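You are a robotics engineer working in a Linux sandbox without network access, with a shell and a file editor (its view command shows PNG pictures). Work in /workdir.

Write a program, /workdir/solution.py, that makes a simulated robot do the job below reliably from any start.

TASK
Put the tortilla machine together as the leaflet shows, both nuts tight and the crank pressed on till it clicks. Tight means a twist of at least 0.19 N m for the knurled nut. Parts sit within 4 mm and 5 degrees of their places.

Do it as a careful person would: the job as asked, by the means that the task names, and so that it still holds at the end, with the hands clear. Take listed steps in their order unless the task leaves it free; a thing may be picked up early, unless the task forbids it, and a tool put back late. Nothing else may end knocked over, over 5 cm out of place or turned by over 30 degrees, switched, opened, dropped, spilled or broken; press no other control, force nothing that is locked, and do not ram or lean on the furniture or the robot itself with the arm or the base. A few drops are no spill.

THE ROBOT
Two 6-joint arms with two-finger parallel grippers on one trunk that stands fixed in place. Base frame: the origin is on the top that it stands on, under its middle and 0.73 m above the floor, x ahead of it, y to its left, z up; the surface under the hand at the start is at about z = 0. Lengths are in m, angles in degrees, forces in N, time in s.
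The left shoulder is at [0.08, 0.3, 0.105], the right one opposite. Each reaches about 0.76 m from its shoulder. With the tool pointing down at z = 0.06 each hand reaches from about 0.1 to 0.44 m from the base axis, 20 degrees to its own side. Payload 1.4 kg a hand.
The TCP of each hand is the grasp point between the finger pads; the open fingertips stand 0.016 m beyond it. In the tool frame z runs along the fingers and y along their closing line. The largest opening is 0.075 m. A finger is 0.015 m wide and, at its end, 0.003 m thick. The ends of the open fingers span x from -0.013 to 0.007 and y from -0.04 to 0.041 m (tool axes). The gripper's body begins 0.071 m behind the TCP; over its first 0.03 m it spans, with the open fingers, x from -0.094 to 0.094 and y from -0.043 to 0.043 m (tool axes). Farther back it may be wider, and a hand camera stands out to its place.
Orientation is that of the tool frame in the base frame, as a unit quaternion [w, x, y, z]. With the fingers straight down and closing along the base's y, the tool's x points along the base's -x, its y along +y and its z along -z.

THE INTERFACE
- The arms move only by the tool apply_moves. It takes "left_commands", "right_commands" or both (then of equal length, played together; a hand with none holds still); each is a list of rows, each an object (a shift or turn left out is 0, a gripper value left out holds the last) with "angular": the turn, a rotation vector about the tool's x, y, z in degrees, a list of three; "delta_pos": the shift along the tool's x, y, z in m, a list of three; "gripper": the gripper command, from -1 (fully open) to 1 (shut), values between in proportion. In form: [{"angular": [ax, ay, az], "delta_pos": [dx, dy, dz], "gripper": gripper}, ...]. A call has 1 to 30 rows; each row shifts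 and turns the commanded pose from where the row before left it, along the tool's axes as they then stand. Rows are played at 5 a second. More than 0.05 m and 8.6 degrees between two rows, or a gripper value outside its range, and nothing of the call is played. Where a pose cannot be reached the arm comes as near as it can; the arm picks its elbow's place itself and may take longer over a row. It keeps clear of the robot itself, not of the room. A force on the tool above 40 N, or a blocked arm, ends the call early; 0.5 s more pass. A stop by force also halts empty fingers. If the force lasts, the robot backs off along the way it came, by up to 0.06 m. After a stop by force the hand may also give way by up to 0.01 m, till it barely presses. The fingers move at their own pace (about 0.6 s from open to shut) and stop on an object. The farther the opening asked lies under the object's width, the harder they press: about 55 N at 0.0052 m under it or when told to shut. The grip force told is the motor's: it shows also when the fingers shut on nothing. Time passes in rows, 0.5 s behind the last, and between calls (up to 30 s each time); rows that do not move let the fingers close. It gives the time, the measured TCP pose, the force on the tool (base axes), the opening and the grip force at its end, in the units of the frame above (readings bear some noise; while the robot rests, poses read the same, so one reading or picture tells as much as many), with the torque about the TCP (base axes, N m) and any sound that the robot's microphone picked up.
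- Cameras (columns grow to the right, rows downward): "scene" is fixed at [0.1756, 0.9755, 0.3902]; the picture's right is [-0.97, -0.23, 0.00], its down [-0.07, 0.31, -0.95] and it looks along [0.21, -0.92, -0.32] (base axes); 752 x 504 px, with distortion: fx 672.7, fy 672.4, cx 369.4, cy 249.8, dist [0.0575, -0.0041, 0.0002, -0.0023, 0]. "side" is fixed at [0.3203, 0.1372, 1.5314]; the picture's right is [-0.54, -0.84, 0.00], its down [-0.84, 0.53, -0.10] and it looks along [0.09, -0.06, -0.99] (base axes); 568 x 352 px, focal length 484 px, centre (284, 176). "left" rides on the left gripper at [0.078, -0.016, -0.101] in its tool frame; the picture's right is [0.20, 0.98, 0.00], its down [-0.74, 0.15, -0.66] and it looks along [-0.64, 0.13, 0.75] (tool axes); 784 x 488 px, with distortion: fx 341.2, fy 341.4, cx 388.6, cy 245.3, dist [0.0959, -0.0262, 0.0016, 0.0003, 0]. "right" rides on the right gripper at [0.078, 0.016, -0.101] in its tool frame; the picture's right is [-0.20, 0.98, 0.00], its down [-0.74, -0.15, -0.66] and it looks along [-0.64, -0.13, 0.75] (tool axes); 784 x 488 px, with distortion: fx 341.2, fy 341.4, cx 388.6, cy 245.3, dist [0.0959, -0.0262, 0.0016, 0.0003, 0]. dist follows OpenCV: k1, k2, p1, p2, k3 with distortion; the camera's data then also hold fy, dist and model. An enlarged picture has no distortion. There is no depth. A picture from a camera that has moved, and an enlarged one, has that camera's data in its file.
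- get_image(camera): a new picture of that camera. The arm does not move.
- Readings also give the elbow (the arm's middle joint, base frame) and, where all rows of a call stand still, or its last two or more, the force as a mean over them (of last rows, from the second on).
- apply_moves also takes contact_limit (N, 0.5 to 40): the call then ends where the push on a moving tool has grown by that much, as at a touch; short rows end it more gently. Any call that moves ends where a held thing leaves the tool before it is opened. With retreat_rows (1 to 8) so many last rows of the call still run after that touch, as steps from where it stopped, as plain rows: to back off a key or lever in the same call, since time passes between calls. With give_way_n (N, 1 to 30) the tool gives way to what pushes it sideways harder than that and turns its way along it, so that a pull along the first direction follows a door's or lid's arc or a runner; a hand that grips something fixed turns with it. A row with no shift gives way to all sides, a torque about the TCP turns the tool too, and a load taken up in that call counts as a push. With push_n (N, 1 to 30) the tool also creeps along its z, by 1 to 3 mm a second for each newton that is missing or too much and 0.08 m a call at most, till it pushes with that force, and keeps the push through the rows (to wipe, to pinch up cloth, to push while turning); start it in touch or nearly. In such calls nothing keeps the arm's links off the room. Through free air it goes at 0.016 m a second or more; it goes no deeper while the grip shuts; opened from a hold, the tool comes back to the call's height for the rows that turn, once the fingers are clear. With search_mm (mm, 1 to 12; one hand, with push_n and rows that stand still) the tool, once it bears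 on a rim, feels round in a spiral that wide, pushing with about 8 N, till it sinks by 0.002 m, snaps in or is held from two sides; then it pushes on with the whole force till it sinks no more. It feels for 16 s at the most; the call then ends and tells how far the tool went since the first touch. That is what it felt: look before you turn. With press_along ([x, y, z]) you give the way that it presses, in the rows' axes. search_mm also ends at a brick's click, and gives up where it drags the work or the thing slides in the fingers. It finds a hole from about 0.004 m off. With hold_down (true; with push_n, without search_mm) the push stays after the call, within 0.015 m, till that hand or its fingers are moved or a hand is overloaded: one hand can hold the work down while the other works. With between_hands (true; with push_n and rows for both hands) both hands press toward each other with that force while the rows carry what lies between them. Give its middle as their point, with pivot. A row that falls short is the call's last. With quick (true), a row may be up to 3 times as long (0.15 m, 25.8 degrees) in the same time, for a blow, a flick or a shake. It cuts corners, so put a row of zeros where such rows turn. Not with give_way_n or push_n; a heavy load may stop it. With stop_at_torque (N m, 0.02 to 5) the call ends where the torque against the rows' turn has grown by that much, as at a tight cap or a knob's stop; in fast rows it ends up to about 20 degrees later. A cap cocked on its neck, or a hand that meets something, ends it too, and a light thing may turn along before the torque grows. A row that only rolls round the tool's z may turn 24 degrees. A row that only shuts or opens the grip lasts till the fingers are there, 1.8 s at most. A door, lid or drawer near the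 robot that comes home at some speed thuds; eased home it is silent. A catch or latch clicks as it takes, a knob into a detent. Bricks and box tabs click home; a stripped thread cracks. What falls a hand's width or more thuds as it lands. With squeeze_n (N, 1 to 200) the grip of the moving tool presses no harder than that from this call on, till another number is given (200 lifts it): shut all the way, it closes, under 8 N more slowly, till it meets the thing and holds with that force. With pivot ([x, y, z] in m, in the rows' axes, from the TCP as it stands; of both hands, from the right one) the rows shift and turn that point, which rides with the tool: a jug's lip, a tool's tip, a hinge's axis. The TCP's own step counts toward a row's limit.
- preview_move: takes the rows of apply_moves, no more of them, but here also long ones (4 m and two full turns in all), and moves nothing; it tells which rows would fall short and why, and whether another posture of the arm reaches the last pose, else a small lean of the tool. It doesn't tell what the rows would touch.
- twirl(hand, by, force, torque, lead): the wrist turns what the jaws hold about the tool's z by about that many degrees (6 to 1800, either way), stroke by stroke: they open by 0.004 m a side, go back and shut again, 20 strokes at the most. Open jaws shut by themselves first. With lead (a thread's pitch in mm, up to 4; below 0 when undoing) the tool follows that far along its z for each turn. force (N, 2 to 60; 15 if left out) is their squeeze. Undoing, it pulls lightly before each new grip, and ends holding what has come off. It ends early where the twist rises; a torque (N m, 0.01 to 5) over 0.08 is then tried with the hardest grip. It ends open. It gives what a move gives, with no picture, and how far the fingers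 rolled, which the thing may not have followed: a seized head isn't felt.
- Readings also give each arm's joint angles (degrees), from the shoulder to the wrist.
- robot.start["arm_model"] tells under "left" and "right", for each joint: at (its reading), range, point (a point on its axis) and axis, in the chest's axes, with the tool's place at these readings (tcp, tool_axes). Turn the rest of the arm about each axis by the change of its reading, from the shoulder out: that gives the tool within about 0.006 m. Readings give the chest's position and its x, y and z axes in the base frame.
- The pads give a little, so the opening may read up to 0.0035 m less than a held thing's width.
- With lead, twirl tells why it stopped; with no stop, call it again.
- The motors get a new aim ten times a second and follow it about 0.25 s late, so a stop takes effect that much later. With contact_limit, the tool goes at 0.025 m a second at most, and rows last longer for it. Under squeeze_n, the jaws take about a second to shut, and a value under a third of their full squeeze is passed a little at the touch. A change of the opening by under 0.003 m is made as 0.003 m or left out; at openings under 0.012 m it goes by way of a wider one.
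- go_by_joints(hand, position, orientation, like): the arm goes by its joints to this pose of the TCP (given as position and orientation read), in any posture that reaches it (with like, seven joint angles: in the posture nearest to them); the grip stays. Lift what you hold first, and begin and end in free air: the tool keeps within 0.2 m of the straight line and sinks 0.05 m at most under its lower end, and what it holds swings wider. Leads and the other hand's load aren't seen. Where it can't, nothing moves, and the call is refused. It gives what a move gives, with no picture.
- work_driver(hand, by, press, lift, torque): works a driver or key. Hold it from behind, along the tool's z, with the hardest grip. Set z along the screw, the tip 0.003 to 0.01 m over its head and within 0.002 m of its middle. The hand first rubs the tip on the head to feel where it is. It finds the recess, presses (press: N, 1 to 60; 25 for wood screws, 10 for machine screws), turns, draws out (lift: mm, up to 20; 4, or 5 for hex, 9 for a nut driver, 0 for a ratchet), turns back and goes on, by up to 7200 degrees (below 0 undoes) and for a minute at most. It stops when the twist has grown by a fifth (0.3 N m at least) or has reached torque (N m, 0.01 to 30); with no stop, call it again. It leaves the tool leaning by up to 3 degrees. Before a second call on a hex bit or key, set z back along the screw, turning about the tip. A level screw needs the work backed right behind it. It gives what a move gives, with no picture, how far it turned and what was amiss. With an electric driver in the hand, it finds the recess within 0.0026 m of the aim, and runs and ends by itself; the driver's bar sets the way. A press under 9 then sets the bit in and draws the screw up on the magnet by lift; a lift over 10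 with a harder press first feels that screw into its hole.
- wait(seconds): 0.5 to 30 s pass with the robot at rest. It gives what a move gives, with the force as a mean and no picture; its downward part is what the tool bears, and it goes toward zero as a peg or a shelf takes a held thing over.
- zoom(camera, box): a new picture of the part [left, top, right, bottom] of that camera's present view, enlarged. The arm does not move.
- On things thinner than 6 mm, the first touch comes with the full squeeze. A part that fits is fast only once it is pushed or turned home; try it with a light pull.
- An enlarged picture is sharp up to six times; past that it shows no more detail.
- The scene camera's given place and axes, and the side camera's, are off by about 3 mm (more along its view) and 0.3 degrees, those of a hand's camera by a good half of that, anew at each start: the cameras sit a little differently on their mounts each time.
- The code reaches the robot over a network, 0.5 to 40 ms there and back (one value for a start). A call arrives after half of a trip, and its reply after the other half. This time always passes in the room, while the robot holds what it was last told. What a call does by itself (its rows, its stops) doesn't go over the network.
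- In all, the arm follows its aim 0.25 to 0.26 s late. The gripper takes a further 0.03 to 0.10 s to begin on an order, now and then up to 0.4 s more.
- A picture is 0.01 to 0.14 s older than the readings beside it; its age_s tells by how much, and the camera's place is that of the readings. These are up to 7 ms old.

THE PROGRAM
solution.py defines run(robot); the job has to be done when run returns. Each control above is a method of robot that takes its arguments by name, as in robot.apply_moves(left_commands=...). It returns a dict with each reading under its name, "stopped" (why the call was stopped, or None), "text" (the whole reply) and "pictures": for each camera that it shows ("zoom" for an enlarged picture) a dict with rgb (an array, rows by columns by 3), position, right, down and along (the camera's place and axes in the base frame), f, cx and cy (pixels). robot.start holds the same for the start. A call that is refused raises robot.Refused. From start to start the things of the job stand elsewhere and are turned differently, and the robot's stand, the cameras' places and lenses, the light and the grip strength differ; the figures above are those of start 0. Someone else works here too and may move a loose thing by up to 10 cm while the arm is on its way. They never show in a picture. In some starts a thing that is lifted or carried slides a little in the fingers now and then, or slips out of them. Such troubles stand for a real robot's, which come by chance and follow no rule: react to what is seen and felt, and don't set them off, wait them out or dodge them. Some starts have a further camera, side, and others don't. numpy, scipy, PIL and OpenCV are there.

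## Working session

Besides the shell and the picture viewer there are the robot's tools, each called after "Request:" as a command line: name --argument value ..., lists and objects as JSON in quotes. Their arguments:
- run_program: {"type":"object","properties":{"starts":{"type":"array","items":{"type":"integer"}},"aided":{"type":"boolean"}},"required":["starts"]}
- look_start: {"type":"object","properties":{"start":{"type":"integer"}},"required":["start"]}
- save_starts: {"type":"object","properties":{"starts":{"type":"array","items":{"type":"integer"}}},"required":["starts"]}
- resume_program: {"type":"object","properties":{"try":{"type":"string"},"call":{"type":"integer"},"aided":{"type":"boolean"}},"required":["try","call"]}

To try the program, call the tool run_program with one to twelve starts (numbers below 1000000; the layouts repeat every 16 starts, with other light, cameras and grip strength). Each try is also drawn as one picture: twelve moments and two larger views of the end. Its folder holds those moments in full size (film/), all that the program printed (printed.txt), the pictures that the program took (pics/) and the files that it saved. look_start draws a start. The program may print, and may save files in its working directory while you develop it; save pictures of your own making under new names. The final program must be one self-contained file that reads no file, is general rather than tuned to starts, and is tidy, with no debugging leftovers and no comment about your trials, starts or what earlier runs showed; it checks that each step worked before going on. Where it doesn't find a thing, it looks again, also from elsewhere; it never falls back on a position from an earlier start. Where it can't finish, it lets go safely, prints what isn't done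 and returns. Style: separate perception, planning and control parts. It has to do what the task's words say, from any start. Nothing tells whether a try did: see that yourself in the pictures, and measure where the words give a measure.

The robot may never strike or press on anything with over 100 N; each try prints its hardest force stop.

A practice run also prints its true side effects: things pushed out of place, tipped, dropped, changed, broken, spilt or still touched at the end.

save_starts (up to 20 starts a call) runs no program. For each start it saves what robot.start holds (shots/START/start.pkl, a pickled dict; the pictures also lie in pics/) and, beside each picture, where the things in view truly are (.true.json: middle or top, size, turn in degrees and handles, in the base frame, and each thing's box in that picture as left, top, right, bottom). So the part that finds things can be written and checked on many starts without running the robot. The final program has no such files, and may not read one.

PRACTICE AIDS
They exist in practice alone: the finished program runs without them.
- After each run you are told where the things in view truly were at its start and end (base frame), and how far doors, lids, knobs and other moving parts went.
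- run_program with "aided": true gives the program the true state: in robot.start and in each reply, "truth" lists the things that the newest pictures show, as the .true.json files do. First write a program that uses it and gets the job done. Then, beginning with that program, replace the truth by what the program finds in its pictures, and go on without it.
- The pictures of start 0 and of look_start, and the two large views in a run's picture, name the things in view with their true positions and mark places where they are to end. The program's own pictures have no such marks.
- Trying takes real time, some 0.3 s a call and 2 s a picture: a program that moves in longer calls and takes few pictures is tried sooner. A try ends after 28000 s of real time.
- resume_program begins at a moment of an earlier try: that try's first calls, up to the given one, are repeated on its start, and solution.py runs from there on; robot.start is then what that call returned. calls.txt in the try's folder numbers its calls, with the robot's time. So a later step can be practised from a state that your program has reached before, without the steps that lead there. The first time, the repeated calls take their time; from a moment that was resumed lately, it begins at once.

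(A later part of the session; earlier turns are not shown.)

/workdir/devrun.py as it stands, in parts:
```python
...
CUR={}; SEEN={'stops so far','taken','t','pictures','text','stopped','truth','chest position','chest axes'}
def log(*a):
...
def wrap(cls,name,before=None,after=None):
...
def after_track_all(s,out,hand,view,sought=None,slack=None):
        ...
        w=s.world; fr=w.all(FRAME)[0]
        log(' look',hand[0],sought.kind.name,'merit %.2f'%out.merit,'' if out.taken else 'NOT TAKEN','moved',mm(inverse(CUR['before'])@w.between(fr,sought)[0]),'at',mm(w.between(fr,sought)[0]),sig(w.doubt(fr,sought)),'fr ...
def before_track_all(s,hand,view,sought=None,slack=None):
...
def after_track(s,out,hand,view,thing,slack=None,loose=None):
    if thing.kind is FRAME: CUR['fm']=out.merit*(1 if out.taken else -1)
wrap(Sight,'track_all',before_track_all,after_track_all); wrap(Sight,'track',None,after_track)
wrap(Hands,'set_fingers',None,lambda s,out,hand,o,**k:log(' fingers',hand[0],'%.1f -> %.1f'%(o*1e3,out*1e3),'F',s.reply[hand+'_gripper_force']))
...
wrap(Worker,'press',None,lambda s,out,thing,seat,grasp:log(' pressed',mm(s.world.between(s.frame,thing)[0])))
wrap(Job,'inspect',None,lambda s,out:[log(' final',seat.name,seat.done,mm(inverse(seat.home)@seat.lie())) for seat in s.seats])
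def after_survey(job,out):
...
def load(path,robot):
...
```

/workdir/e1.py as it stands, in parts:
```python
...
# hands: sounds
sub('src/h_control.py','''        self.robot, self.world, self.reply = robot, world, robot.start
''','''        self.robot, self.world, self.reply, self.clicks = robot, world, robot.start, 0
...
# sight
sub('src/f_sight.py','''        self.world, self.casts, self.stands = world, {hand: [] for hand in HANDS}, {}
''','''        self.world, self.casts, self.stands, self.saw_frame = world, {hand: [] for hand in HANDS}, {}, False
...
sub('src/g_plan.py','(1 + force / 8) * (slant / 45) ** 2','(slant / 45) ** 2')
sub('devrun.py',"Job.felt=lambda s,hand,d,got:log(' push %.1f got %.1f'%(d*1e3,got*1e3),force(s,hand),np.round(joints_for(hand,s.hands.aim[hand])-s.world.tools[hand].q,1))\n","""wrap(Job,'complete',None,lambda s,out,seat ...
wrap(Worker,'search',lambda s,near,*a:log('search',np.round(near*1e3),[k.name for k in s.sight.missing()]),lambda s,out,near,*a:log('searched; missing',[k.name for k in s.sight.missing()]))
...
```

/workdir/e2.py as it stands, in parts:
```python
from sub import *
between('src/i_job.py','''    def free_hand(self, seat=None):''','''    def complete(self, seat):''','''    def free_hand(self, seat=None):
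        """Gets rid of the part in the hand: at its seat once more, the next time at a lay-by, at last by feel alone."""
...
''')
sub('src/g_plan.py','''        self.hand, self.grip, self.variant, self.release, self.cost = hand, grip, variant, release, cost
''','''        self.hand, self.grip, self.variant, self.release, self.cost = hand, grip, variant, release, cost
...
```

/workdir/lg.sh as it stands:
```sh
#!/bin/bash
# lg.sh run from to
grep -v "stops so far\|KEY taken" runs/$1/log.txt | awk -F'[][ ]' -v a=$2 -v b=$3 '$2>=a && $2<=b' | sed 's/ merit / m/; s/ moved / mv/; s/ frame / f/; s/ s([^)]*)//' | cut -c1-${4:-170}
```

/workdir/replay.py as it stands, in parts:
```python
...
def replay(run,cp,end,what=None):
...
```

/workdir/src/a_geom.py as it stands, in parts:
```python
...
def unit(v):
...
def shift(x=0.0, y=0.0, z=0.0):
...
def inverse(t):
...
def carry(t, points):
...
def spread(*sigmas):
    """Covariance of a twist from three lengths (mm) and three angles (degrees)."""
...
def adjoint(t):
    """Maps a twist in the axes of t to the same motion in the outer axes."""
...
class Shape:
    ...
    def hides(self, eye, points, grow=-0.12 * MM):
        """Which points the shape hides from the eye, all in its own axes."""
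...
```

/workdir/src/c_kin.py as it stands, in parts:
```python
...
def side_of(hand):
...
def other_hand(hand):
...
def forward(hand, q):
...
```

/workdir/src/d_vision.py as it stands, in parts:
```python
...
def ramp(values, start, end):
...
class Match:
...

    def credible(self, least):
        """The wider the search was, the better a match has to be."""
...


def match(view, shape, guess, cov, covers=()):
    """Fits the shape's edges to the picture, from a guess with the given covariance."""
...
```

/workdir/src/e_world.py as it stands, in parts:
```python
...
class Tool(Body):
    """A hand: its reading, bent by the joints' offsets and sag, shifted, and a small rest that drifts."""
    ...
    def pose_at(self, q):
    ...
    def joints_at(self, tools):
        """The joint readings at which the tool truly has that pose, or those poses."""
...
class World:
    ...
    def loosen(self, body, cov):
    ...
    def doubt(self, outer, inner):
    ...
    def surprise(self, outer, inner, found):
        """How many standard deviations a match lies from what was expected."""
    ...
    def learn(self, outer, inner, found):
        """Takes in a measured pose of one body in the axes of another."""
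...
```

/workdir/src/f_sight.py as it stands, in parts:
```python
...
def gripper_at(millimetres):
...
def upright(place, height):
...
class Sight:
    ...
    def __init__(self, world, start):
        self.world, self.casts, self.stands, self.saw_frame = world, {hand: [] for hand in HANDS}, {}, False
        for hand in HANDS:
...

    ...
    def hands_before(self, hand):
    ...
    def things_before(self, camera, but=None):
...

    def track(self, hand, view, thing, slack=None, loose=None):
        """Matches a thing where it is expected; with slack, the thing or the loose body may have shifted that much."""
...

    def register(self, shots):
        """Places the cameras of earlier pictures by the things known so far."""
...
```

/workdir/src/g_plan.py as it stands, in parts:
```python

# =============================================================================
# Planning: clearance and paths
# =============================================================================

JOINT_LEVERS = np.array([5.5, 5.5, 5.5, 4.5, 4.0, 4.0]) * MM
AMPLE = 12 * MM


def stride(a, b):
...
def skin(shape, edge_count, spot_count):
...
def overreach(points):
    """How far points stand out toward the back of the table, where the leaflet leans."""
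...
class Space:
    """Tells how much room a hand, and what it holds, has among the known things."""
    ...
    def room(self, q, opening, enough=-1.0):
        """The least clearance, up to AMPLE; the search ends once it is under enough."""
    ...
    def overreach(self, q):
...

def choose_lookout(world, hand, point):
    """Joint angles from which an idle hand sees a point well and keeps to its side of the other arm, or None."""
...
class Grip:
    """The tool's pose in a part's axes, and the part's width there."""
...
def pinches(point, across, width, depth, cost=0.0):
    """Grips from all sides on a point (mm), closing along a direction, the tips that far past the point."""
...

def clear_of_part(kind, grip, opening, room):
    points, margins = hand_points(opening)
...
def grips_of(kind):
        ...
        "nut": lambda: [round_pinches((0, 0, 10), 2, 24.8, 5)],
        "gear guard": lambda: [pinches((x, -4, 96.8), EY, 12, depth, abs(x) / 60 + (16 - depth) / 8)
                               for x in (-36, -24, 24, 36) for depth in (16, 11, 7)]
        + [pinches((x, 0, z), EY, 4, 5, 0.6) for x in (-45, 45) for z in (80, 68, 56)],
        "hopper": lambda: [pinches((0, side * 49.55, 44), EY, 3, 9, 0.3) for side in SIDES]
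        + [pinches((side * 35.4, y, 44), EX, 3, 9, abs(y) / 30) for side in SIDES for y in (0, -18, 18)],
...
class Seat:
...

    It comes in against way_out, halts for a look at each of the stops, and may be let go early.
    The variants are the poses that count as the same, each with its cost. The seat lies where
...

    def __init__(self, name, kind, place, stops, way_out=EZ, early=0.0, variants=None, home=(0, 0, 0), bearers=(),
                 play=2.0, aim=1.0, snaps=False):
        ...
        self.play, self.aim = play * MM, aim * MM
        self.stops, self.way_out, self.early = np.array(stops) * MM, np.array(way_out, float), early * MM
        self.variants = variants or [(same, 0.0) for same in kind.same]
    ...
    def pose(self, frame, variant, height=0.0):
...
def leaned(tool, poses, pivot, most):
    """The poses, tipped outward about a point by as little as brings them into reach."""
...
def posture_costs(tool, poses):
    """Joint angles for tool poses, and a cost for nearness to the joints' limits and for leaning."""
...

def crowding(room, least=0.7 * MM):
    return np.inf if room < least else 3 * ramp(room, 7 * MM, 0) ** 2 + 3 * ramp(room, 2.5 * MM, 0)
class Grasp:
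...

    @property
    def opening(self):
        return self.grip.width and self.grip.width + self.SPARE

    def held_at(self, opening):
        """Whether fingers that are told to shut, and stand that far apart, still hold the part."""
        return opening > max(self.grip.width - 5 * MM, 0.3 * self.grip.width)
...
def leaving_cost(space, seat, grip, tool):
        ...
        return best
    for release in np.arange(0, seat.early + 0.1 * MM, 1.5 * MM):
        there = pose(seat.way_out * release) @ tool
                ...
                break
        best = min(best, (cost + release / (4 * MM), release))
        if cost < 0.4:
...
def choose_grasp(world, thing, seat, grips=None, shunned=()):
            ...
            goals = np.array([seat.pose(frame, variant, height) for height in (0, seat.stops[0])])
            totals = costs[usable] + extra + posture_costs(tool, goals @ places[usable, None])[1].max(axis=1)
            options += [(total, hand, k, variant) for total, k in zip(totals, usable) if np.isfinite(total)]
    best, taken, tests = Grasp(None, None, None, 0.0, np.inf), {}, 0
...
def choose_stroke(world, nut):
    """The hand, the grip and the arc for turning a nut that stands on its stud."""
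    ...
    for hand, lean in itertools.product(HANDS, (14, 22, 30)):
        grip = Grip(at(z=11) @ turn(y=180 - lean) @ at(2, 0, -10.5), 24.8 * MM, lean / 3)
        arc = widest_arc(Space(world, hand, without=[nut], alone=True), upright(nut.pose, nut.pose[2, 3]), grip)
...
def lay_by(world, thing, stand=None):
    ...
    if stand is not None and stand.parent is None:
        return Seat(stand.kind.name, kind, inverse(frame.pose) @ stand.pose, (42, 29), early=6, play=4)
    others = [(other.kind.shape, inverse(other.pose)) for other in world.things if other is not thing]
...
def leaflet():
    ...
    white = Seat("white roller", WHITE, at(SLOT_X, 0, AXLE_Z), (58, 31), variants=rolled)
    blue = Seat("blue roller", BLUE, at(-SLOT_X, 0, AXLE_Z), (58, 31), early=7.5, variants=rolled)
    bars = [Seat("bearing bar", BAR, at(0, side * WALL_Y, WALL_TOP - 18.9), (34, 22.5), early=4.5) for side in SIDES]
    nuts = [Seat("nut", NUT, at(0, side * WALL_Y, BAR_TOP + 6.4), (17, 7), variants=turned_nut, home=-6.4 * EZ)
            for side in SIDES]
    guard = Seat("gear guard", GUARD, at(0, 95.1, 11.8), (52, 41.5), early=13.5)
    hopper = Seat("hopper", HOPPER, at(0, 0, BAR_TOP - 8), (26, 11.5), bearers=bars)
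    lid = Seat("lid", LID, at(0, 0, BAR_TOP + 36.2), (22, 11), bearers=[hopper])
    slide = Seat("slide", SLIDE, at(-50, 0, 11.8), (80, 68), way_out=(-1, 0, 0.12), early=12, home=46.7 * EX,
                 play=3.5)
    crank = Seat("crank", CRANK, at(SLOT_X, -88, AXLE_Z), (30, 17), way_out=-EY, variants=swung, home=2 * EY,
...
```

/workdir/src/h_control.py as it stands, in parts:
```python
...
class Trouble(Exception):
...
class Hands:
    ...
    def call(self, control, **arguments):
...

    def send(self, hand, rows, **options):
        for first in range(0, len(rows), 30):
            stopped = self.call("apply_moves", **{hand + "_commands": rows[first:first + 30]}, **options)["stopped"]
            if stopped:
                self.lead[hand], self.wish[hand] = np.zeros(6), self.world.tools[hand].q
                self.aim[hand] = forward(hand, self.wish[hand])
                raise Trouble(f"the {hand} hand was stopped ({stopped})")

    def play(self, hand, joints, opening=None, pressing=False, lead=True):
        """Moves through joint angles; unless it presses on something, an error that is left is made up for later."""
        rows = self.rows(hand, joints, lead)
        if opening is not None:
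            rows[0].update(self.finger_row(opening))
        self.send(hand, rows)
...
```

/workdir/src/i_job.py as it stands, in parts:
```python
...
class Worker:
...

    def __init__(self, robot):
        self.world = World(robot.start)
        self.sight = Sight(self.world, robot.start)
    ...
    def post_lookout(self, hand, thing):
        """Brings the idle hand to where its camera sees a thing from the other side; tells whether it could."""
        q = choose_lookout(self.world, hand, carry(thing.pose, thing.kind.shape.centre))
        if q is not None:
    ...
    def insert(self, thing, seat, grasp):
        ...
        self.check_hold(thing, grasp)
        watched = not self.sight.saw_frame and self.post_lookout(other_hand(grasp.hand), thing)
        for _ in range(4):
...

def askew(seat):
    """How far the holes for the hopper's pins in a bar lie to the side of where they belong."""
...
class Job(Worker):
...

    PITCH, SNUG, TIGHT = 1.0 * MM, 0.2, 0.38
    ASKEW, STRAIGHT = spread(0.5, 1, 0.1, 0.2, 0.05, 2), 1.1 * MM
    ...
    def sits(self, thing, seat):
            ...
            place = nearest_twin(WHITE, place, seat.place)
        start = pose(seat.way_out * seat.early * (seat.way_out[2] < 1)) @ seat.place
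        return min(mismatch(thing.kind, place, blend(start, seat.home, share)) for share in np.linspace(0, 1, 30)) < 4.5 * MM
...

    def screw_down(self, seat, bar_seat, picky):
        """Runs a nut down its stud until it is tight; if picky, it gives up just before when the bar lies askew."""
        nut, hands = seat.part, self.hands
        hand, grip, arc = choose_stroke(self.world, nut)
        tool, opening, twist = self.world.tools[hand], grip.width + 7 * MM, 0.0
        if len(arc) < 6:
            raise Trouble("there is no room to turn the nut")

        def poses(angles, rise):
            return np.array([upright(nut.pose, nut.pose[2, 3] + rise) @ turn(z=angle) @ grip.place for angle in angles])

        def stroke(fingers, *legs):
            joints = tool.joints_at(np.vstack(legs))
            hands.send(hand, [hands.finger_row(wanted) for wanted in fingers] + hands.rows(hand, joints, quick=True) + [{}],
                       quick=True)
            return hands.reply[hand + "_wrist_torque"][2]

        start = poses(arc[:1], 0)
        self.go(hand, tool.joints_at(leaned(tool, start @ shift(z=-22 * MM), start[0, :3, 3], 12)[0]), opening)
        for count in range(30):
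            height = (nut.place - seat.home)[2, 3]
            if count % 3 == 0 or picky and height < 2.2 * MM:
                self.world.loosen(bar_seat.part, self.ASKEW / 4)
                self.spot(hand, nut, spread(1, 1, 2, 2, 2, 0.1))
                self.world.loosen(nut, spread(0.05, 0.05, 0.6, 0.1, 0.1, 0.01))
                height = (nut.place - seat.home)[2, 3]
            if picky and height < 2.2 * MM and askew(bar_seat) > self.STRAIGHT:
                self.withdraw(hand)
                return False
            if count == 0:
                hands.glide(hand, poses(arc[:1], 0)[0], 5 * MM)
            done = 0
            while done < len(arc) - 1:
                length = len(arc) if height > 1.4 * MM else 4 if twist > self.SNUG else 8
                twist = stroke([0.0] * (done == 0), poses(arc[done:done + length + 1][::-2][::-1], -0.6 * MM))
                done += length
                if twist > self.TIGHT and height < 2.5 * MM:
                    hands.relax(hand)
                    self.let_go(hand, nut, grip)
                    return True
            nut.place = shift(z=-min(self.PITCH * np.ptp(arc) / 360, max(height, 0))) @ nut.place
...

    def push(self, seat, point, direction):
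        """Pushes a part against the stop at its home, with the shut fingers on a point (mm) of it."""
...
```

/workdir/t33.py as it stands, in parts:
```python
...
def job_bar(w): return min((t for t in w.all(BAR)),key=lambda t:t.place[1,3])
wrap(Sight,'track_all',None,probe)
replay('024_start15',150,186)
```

View /workdir/v/a.jpg

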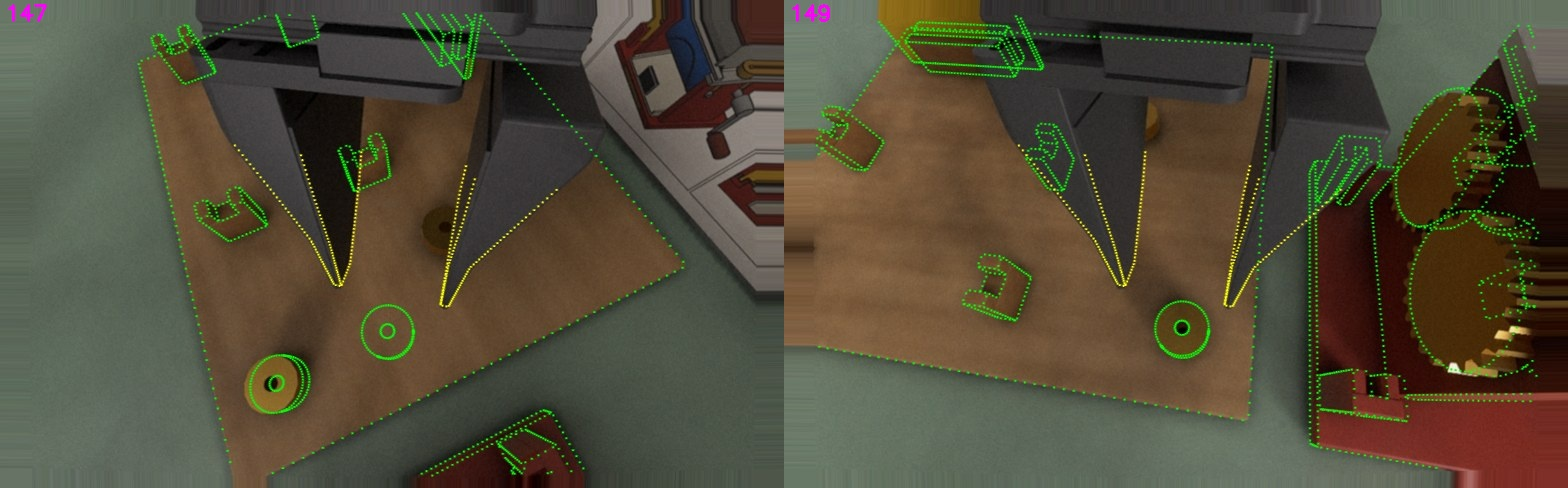

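```bash
cd /workdir
cat > e3.py <<'EOF'
from sub import *
# --- vision
sub('src/d_vision.py','''    def credible(self, least):''','''    @property
    def evidence(self):
        """The length of edge (pixels) that fits better than it would by chance."""
        return (self.merit - 0.4) * self.length

    def credible(self, least):''')
between('src/f_sight.py','''    def track(self, hand, view, thing, slack=None, loose=None):''','''    def register(self, shots):''','''    def fit(self, hand, view, thing, slack=None, loose=None):
        """Matches a thing where it is expected; with slack, the thing or the loose body may have shifted that much."""
        world, camera = self.world, self.world.cameras[hand]
        covers = self.hands_before(hand) + self.things_before(camera.pose, thing)
        cov = np.linalg.inv(np.linalg.inv(world.doubt(camera, thing) + 4 * thing.kind.floor) + np.linalg.inv(self.WINDOW))
        lever = adjoint(inverse(world.between(loose or thing, thing)[0]))
        covs = [cov] if slack is None else [cov + share * lever @ slack @ lever.T for share in (0.15, 1)]
        return max((match(view, thing.kind.shape, world.between(camera, thing)[0], cov, covers) for cov in covs),
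                   key=lambda found: found.evidence)

    def track(self, hand, view, thing, slack=None, loose=None):
        """Takes in where a picture shows a thing, if that is credible; the slack is used only where it pays."""
        world, camera = self.world, self.world.cameras[hand]
        found, least = self.fit(hand, view, thing), self.FAIR if isinstance(thing.parent, Tool) else self.GOOD

        def likely(candidate):
            return candidate.credible(least) and world.surprise(camera, thing, candidate) < 5

        if slack is not None and found.length:
            wide = self.fit(hand, view, thing, slack, loose)
            if wide.credible(least) and (wide.evidence > found.evidence + 25 or not likely(found)):
                found = wide
                if world.surprise(camera, thing, found) > 2.5:
                    world.loosen(loose or thing, slack)
        if likely(found):
            world.learn(camera, thing, found)
            found.taken = True
        return found

    def anchor(self, hand, view, members):
        """Places a hand by that member of the machine which its picture shows best; returns it, or None."""
        tool = self.world.tools[hand]
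        for slack, least in ((None, 0.6), (6 * Tool.REST, 0.5)):
            fits = [(self.fit(hand, view, thing, slack, tool), thing) for thing in members]
            evidence, thing = max(((found.evidence * (found.merit > least), thing) for found, thing in fits),
                                  key=first, default=(0, None))
            if evidence > 60 and self.track(hand, view, thing, slack, tool).taken:
                return thing
        return None

    def track_all(self, hand, view, sought=None, slack=None):
        """Tracks the things in view, the machine first; returns the match of the one sought."""
        back, near = inverse(self.world.cameras[hand].pose), []
        for thing in sorted(self.world.things, key=lambda thing: -thing.kind.shape.radius):
            middle = carry(back @ thing.pose, thing.kind.shape.centre)
            if thing is not sought and (thing.kind is FRAME or middle[2] > 0
                                        and np.linalg.norm(middle) < (0.5 if sought is None else 0.3)):
                near.append(thing)
        anchor = self.anchor(hand, view, [thing for thing in near if FRAME in (thing.kind, thing.parent and thing.parent.kind)])
        self.saw_machine, found = anchor is not None, sought and self.track(hand, view, sought, slack)
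        for thing in near:
            if thing is not anchor:
                self.track(hand, view, thing)
        return found

''')
sub('src/f_sight.py','self.saw_frame = world','self.saw_machine = world')
sub('src/i_job.py','self.sight.saw_frame','self.sight.saw_machine')
# --- planning
between('src/g_plan.py','def choose_lookout(','''

# =============================================================================
# Planning: grips''','''def visibility(world, hand, q, thing):
    """How much of a thing's edges a hand's camera would see from those joint angles, and how large."""
    tools = {name: tool.pose_at(q if name == hand else tool.q) for name, tool in world.tools.items()}
    camera = tools[hand] @ world.cameras[hand].place
    points = carry(thing.pose, skin(thing.kind.shape, 80, 1))
    rays = carry(inverse(camera), points)
    shown = np.all(np.abs(rays[:, :2]) < rays[:, 2:] * [0.95, 0.6], axis=1)
    covers = [(gripper_at(0 if name == hand else 30), place) for name, place in tools.items()]
    for shape, place in covers + [(other.kind.shape, other.pose) for other in world.things if other is not thing]:
        back = inverse(place)
        shown[shown] = ~shape.hides(carry(back, camera[:3, 3]), carry(back, points[shown]))
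    return np.sum(1 / np.linalg.norm(rays[shown], axis=1))


def choose_lookout(world, hand, thing):
    """Joint angles from which an idle hand sees a thing well and keeps to its side of the other arm, or None."""
    side, busy, space = side_of(hand), world.tools[other_hand(hand)], Space(world, hand)
    border = np.max(side * Space(world, busy.hand, world.load(busy.hand)).points(busy.q, busy.opening)[0][:, 1])
    postures = [np.r_[yaw, reach, swing, roll] for yaw, reach, swing, roll in itertools.product(
        range(-20, 61, 10), ((-19, 110, 85), (-8, 92, 83), (8, 81, 84), (-2, 95, 68)), (75, 90, 105), range(-60, 61, 30))]
    scores = [visibility(world, hand, q, thing) for q in postures]
    for score, q in sorted(zip(scores, postures), key=first, reverse=True):
        if (score > 0 and np.min(side * space.points(q, 0.0)[0][:, 1]) > border + 25 * MM
                and space.overreach(q) < 0 and space.room(q, 0.0, AMPLE) >= AMPLE):
            return q
    return None
''')
sub('src/i_job.py','choose_lookout(self.world, hand, carry(thing.pose, thing.kind.shape.centre))','choose_lookout(self.world, hand, thing)')
between('src/g_plan.py','''        "gear guard": lambda: [pinches''','''        "hopper": lambda''','''        "gear guard": lambda: [past_the_end(pinches((x, -4, 96.8), EY, 12, depth, (11 - depth) / 8), x)
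                               for x in (-36, 36) for depth in (11, 7)],
''')
sub('src/g_plan.py','''def clear_of_part(''','''def past_the_end(grips, x):
    """Of the grips near one end of a plate, those whose camera looks past that end and down along it."""
    for grip in grips:
        camera = carry(grip.place, CAMERA) / MM
        if camera[0] * np.sign(x) > 95 and camera[2] > 150:
            yield grip


def clear_of_part(''')
sub('src/g_plan.py','''AMPLE = 12 * MM
''','''AMPLE = 12 * MM
CAMERA = np.array([78, 0, -101]) * MM
''')
sub('src/g_plan.py','''def crowding(room''','''def flatness(poses):
    """A cost for tool poses from which the camera looks straight down, and so shows heights and tilts poorly."""
    return 1.5 * ramp(np.degrees(np.arccos(np.clip(poses[..., 2, :3] @ unit(CAMERA), -1, 1))), 28, 10)


def crowding(room''')
sub('src/g_plan.py','''            totals = costs[usable] + extra + posture_costs(tool, goals @ places[usable, None])[1].max(axis=1)
''','''            goals = goals @ places[usable, None]
            totals = costs[usable] + extra + posture_costs(tool, goals)[1].max(axis=1) + flatness(goals[:, 0])
''')
sub('src/g_plan.py','''    for release in np.arange(0, seat.early + 0.1 * MM, 1.5 * MM):''','''    for release in np.arange(seat.early[0], seat.early[1] + 0.1 * MM, 1.5 * MM):''')
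sub('src/g_plan.py','''cost + release / (4 * MM), release))''','''cost + (release - seat.early[0]) / (4 * MM), release))''')
sub('src/g_plan.py','way_out=EZ, early=0.0,','way_out=EZ, early=(0, 0),')
sub('src/g_plan.py','np.array(way_out, float), early * MM','np.array(way_out, float), np.array(early) * MM')
sub('src/g_plan.py','and may be let go early.','and is let go within the early range.')
sub('src/g_plan.py','early=6, play=4','early=(4.5, 6), play=4')
sub('src/g_plan.py','early=7.5,','early=(0, 7.5),')
sub('src/g_plan.py','early=4.5) for','early=(0, 4.5))\n            for')
sub('src/g_plan.py','early=13.5)','early=(12, 18), play=3)')
sub('src/g_plan.py','early=12, home=46.7 * EX,\n                 play=3.5)','early=(0, 12),\n                 home=46.7 * EX, play=3.5)')
sub('src/i_job.py','seat.way_out * seat.early * (','seat.way_out * seat.early[1] * (')
sub('src/g_plan.py','grip = Grip(at(z=11) @ turn(y=180 - lean) @ at(2, 0, -10.5)','grip = Grip(at(z=12.3) @ turn(y=180 - lean) @ at(2.8, 0, -10.5)')
# --- control
between('src/h_control.py','    def send(self, hand, rows','    def play(','''    def send(self, hand, rows, **options):
        """Plays rows; tells whether the torque stop that was asked for ended them."""
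        for first in range(0, len(rows), 30):
            stopped = self.call("apply_moves", **{hand + "_commands": rows[first:first + 30]}, **options)["stopped"]
            if stopped:
                self.lead[hand], self.wish[hand] = np.zeros(6), self.world.tools[hand].q
                self.aim[hand] = forward(hand, self.wish[hand])
                if "stop_at_torque" in options and "torque" in str(stopped):
                    return True
                raise Trouble(f"the {hand} hand was stopped ({stopped})")
        return False

''')
sub('src/i_job.py','''def askew(seat):''','''class Strokes:
    """Turns a nut on its stud, down (sense 1) or up (-1), along the widest arc that a hand has room for."""

    PITCH, TIGHT = 1.0 * MM, 0.27

    def __init__(self, hands, nut, sense):
        self.hand, self.grip, arc = choose_stroke(hands.world, nut)
        if len(arc) < 6:
            raise Trouble("there is no room to turn the nut")
        self.hands, self.nut, self.sense, self.arc = hands, nut, sense, arc[::2 * sense]
        self.tool, self.opening = hands.world.tools[self.hand], self.grip.width + 7 * MM

    def poses(self, angles, rise=0.0):
        middle = upright(self.nut.pose, self.nut.pose[2, 3] + rise)
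        return np.array([middle @ turn(z=angle) @ self.grip.place for angle in angles])

    def above(self):
        """Joint angles from which the hand goes down onto the nut."""
        start = self.poses(self.arc[:1])
        return self.tool.joints_at(leaned(self.tool, start @ shift(z=-22 * MM), start[0, :3, 3], 12)[0])

    def play(self, opening, poses, **options):
        rows = self.hands.rows(self.hand, self.tool.joints_at(poses), quick=True)
        return self.hands.send(self.hand, [self.hands.finger_row(opening), *rows, {}], quick=True, **options)

    def turn(self):
        """Grips the nut and turns it; tells whether it held out against the twist for tight."""
        return self.play(0.0, self.poses(self.arc[1:]), **({"stop_at_torque": self.TIGHT} if self.sense > 0 else {}))

    def swing_back(self, lowest):
        """Lets go of the nut and goes back over it to the start of the arc."""
        reached = np.argmin([gap(self.tool.pose, there)[1] for there in self.poses(self.arc)])
        done = self.arc[reached::-1]
        self.nut.place[2, 3] = max(self.nut.place[2, 3] - self.sense * self.PITCH * np.ptp(done) / 360, lowest)
        self.play(self.opening, np.vstack([self.poses(done[:1], 4 * MM), self.poses(done[::2], 7 * MM),
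                                           *(self.poses(done[-1:], rise * MM) for rise in (7, 3.5, 1))]))
        self.hands.resume_from_reading(self.hand, 0.4)


def askew(seat):''')
between('src/i_job.py','''    def screw_down(self, seat''','''    def push(self, seat''','''    def screw_down(self, seat, bar_seat, picky):
        """Runs a nut down its stud until it is tight; if picky, it gives up just before when the bar lies askew."""
        nut, strokes, resisted = seat.part, Strokes(self.hands, seat.part, 1), 0
        self.go(strokes.hand, strokes.above(), strokes.opening)
        for count in range(30):
            low = (nut.place - seat.home)[2, 3] < 2.2 * MM
            if count % 3 == 0 or low:
                self.world.loosen(bar_seat.part, self.ASKEW / 4)
                self.spot(strokes.hand, nut, spread(1, 1, 2, 2, 2, 0.1))
                self.world.loosen(nut, spread(0.05, 0.05, 0.6, 0.1, 0.1, 0.01))
            if picky and low and not resisted and askew(bar_seat) > self.STRAIGHT:
                self.withdraw(strokes.hand)
                return False
            if count == 0:
                self.hands.glide(strokes.hand, strokes.poses(strokes.arc[:1], MM)[0], 5 * MM)
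            resisted = resisted + 1 if strokes.turn() and low else 0
            if resisted == 2:
                self.let_go(strokes.hand, nut, strokes.grip)
                self.world.loosen(bar_seat.part, self.ASKEW / 4)
                self.look(strokes.hand, bar_seat.part, 6 * self.ASKEW)
                return True
            strokes.swing_back(seat.home[2, 3])
        raise Trouble("the nut does not get tight")

    def slacken(self, seat):
        """Undoes a nut by about a turn."""
        strokes = Strokes(self.hands, seat.part, -1)
        self.go(strokes.hand, strokes.above(), strokes.opening)
        self.spot(strokes.hand, seat.part, spread(1, 1, 2, 2, 2, 0.1))
        self.hands.glide(strokes.hand, strokes.poses(strokes.arc[:1], MM)[0], 5 * MM)
        for _ in range(2):
            strokes.turn()
            strokes.swing_back(seat.home[2, 3])
        self.withdraw(strokes.hand)

    def tighten(self, seat):
        """Tightens a nut on a bar that lies straight."""
        bar_seat = min((other for other in self.seats if other.kind is BAR), key=lambda other: gap(other.home, seat.home)[0])
        for corrections_left in (3, 2, 1, 0):
            if self.screw_down(seat, bar_seat, picky=corrections_left > 1):
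                if askew(bar_seat) < 1.4 * self.STRAIGHT or not corrections_left:
                    return
                self.slacken(seat)
            self.straighten(bar_seat)

''')
between('src/i_job.py','''    PITCH, SNUG, TIGHT''','''    def __init__(self, robot):
        super()''','''    ASKEW, STRAIGHT = spread(0.5, 1, 0.1, 0.2, 0.05, 2), 1.4 * MM

''')
sub('devrun.py',"    if thing.kind is FRAME: CUR['fm']=out.merit*(1 if out.taken else -1)\n","    CUR['last']=out\ndef after_anchor(s,out,*a): CUR['fm']='-' if out is None else '%s %.2f/%.0f'%(out.kind.name[:4],CUR['last'].merit,CUR['last'].length)\nwrap(Sight,'anchor',None,after_anchor)\n")
sub('devrun.py',"'frame %.2f'%CUR.get('fm',-1)","CUR.get('fm','')")
sub('devrun.py',"wrap(Job,'inspect'","wrap(Job,'screw_down',None,lambda s,out,seat,bar,**k:log('screwed',out,'askew %.1f'%(askew(bar)*1e3)))\nwrap(Job,'slacken',None,lambda s,out,seat:log('slackened'))\nwrap(Job,'inspect'")
EOF
python e3.py; sed -i "s/wrap(Sight,'track_all',None,probe)//" t33.py; python t33.py; ./lg.sh rp 154 186 130; cat t14.py
```

```text
nut: a pose is out of reach
nut: no free way for the left hand
nut: the nut is not where it was
nut: the nut is not where it was
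[154 254s]  look r nut m0.88  mv(-0.3 -0.3 0.3|0.0 0.2 -0.4) at (-30.9 186.2 7.9|0.0 0.2 0.9) -
[156 259s]  look r nut m0.81  mv(-0.0 -0.0 0.0|0.1 0.2 0.0) at (-30.9 186.2 7.9|0.1 0.4 0.9) -
[156 259s] approach nut right c1.6 rel0.0 w24.8 (-3.2 -4.4 19.2|-73.4 144.1 12.9)
[156 259s] PRINT nut: a pose is out of reach
[158 262s] PRINT nut: no free way for the left hand
[171 267s]  look l nut m0.00 NOT TAKEN mv(-0.0 -0.0 0.0|-0.0 0.0 -0.0) at (-31.0 186.2 7.9|0.1 0.4 0.9) blue 0.78/592
[171 267s] PRINT nut: the nut is not where it was
[175 296s]  look l nut m0.75  mv(-0.1 -0.0 -0.1|0.0 -0.0 -0.4) at (61.2 150.0 6.9|57.1 -7.7 2.0) fram 0.67/1323
[179 298s]  look l nut m0.75  mv(-0.1 -0.0 -0.1|0.0 -0.0 -0.3) at (61.1 150.0 6.9|57.1 -7.5 1.7) fram 0.68/1329
[179 298s] approach nut left c4.6 rel0.0 w24.8 (1.7 7.9 17.0|79.4 -98.1 45.9)
[182 303s]  fingers l 0.0 -> 0.0 F 36.3
[182 303s] PRINT nut: the nut is not where it was
[182 303s] search [390. 134.   7.] ['nut', 'nut']
from devtools import *
def truth_world(s):
    st=pickle.load(open(f'shots/{s}/start.pkl','rb')); w=World(st)
    for t in truth_list(s):
        k,T=truth_pose(t)
        if k is None: continue
        if k is BAR and t.get('tilt',0)>3: T=shift(z=0.004)@T
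        if k is NUT and t.get('tilt',0)>3: T=pose(t['centre'])@turn(x=57)@pose(-k.shape.centre)
        th=w.add(k,T,World.FLOOR)
        if k in STANDS: w.add(STANDS[k],T,World.FLOOR)
    w.rack=shift(0.856,w.all(FRAME)[0].pose[1,3]+0.0125-0.368)
    for h in HANDS: w.tools[h].q=np.array([-30,-8,92,83,90,0.])
    return w
def report(w,th,seat,g,t0,paths=False):
    frame=w.all(FRAME)[0]; t1=time.time()
    tool=w.tools[g.hand]; P=th.pose@g.grip.place; Q=seat.pose(frame,g.variant)@g.grip.place; sp=Space(w,g.hand,without=[th])
    qa,qb=tool.joints_at(P),tool.joints_at(Q)
    info='room %.1f %.1f over %.0f'%(sp.room(qa,g.grip.width+.014)*1e3,sp.room(tool.joints_at(pose(seat.way_out*g.release)@Q),g.grip.width+.004)*1e3,sp.overreach(qa)*1e3)
    n=''
    if paths:
        L=taking_poses(tool,th.pose,g.grip.place[None])[0,3]
        th.parent,th.place=tool,inverse(g.grip.place)
        try: n=len(Space(w,g.hand,th).path(tool.joints_at(L),tool.joints_at(pose(seat.way_out*seat.stops[0])@Q),g.grip.width))
        except Trouble: n='NOPATH'
    th.parent,th.place=None,seat.pose(frame,g.variant,g.release if seat.kind in (SLIDE,CRANK) else 0)
    print('  %-12s %s c%.1f rel%.1f w%.0f at'%(seat.name,g.hand[0],g.cost,g.release*1e3,g.grip.width*1e3),(g.grip.place[:3,3]*1e3).round().astype(int),'z',P[:3,2].round(1),Q[:3,2].round(1),'sl %d %d'%(slack(qa),slack(qb)),info,n,'%.0fs'%(t1-t0))
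if __name__=='__main__':
  only=[a for a in sys.argv[1:] if not a.isdigit()]
  for s in [int(a) for a in sys.argv[1:] if a.isdigit()]:
    w=truth_world(s); frame=w.all(FRAME)[0]; used=[]; print('start',s)
    for seat in leaflet():
        t0=time.time(); ths=[t for t in w.all(seat.kind) if t not in used]
        if only and not any(o in seat.name for o in only): ths[0].place=seat.pose(frame,np.eye(4)); used.append(ths[0]); continue
        g,th=min([(choose_grasp(w,t,seat),t) for t in ths],key=lambda e:e[0].cost if e[0] else 99); used.append(th)
        if (g is None or g.cost>8) and seat.kind is not GUARD:
            lb=lay_by(w,th); g1=choose_grasp(w,th,lb)
            if g1: print('   direct',g and round(g.cost,1),'via',(lb.pose(frame,g1.variant)[:2,3]*1e3).round(),round(heading(lb.pose(frame,g1.variant)))); report(w,th,lb,g1,t0); g=choose_grasp(w,th,seat)
        if g is None: print('  ',seat.name,'NONE'); th.place=seat.pose(frame,np.eye(4)); continue
        report(w,th,seat,g,t0,True)
        if seat.kind in (SLIDE,):
            t0=time.time()
            if seat.kind is SLIDE: s2=Seat('push',SLIDE,at(-3.3,0,11.8),(30,),way_out=-EX); pk=pokes(SLIDE,(-61.8,0,17),EX,0)
            else: s2=Seat('press',CRANK,at(SLOT_X,-79,AXLE_Z),(10,),way_out=-EY,variants=[(turn(y=90),0)]); pk=pokes(CRANK,(0,-26,0),EY,28); th.place=s2.pose(frame,turn(y=90),0.01)
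            g=choose_grasp(w,th,s2,pk)
            if g is None: print('   push NONE',len(pk))
            else: report(w,th,s2,g,t0)
```

```bash
cd /workdir && ls && wc -l src/*.py
```

```text
__pycache__
build.py
crop.py
devrun.py
devtools.py
dl.py
dv.py
e1.py
e2.py
e3.py
kin0.py
lg.sh
lib0.py
m_frame.py
m_grip.py
m_p1.py
m_p2.py
m_p3.py
m_roll.py
meas.py
mont.py
ovs.py
pics
replay.py
runs
sheet.py
shots
sol_020.py
sol_023.py
sol_full.py
solution.py
src
start0
sub.py
t1.py
t10.py
t11.py
t12.py
t13.py
t14.py
t15.py
t16.py
t17.py
t18.py
t19.py
t2.py
t20.py
t21.py
t22.py
t23.py
t24.py
t25.py
t26.py
t27.py
t28.py
t29.py
t3.py
t30.py
t31.py
t32.py
t33.py
t4.py
t5.py
t6.py
t7.py
t8.py
t9.py
tab.py
truth.py
v
   221 src/a_geom.py
   168 src/b_models.py
    96 src/c_kin.py
   306 src/d_vision.py
   173 src/e_world.py
   292 src/f_sight.py
   471 src/g_plan.py
   129 src/h_control.py
   565 src/i_job.py
  2421 total
```

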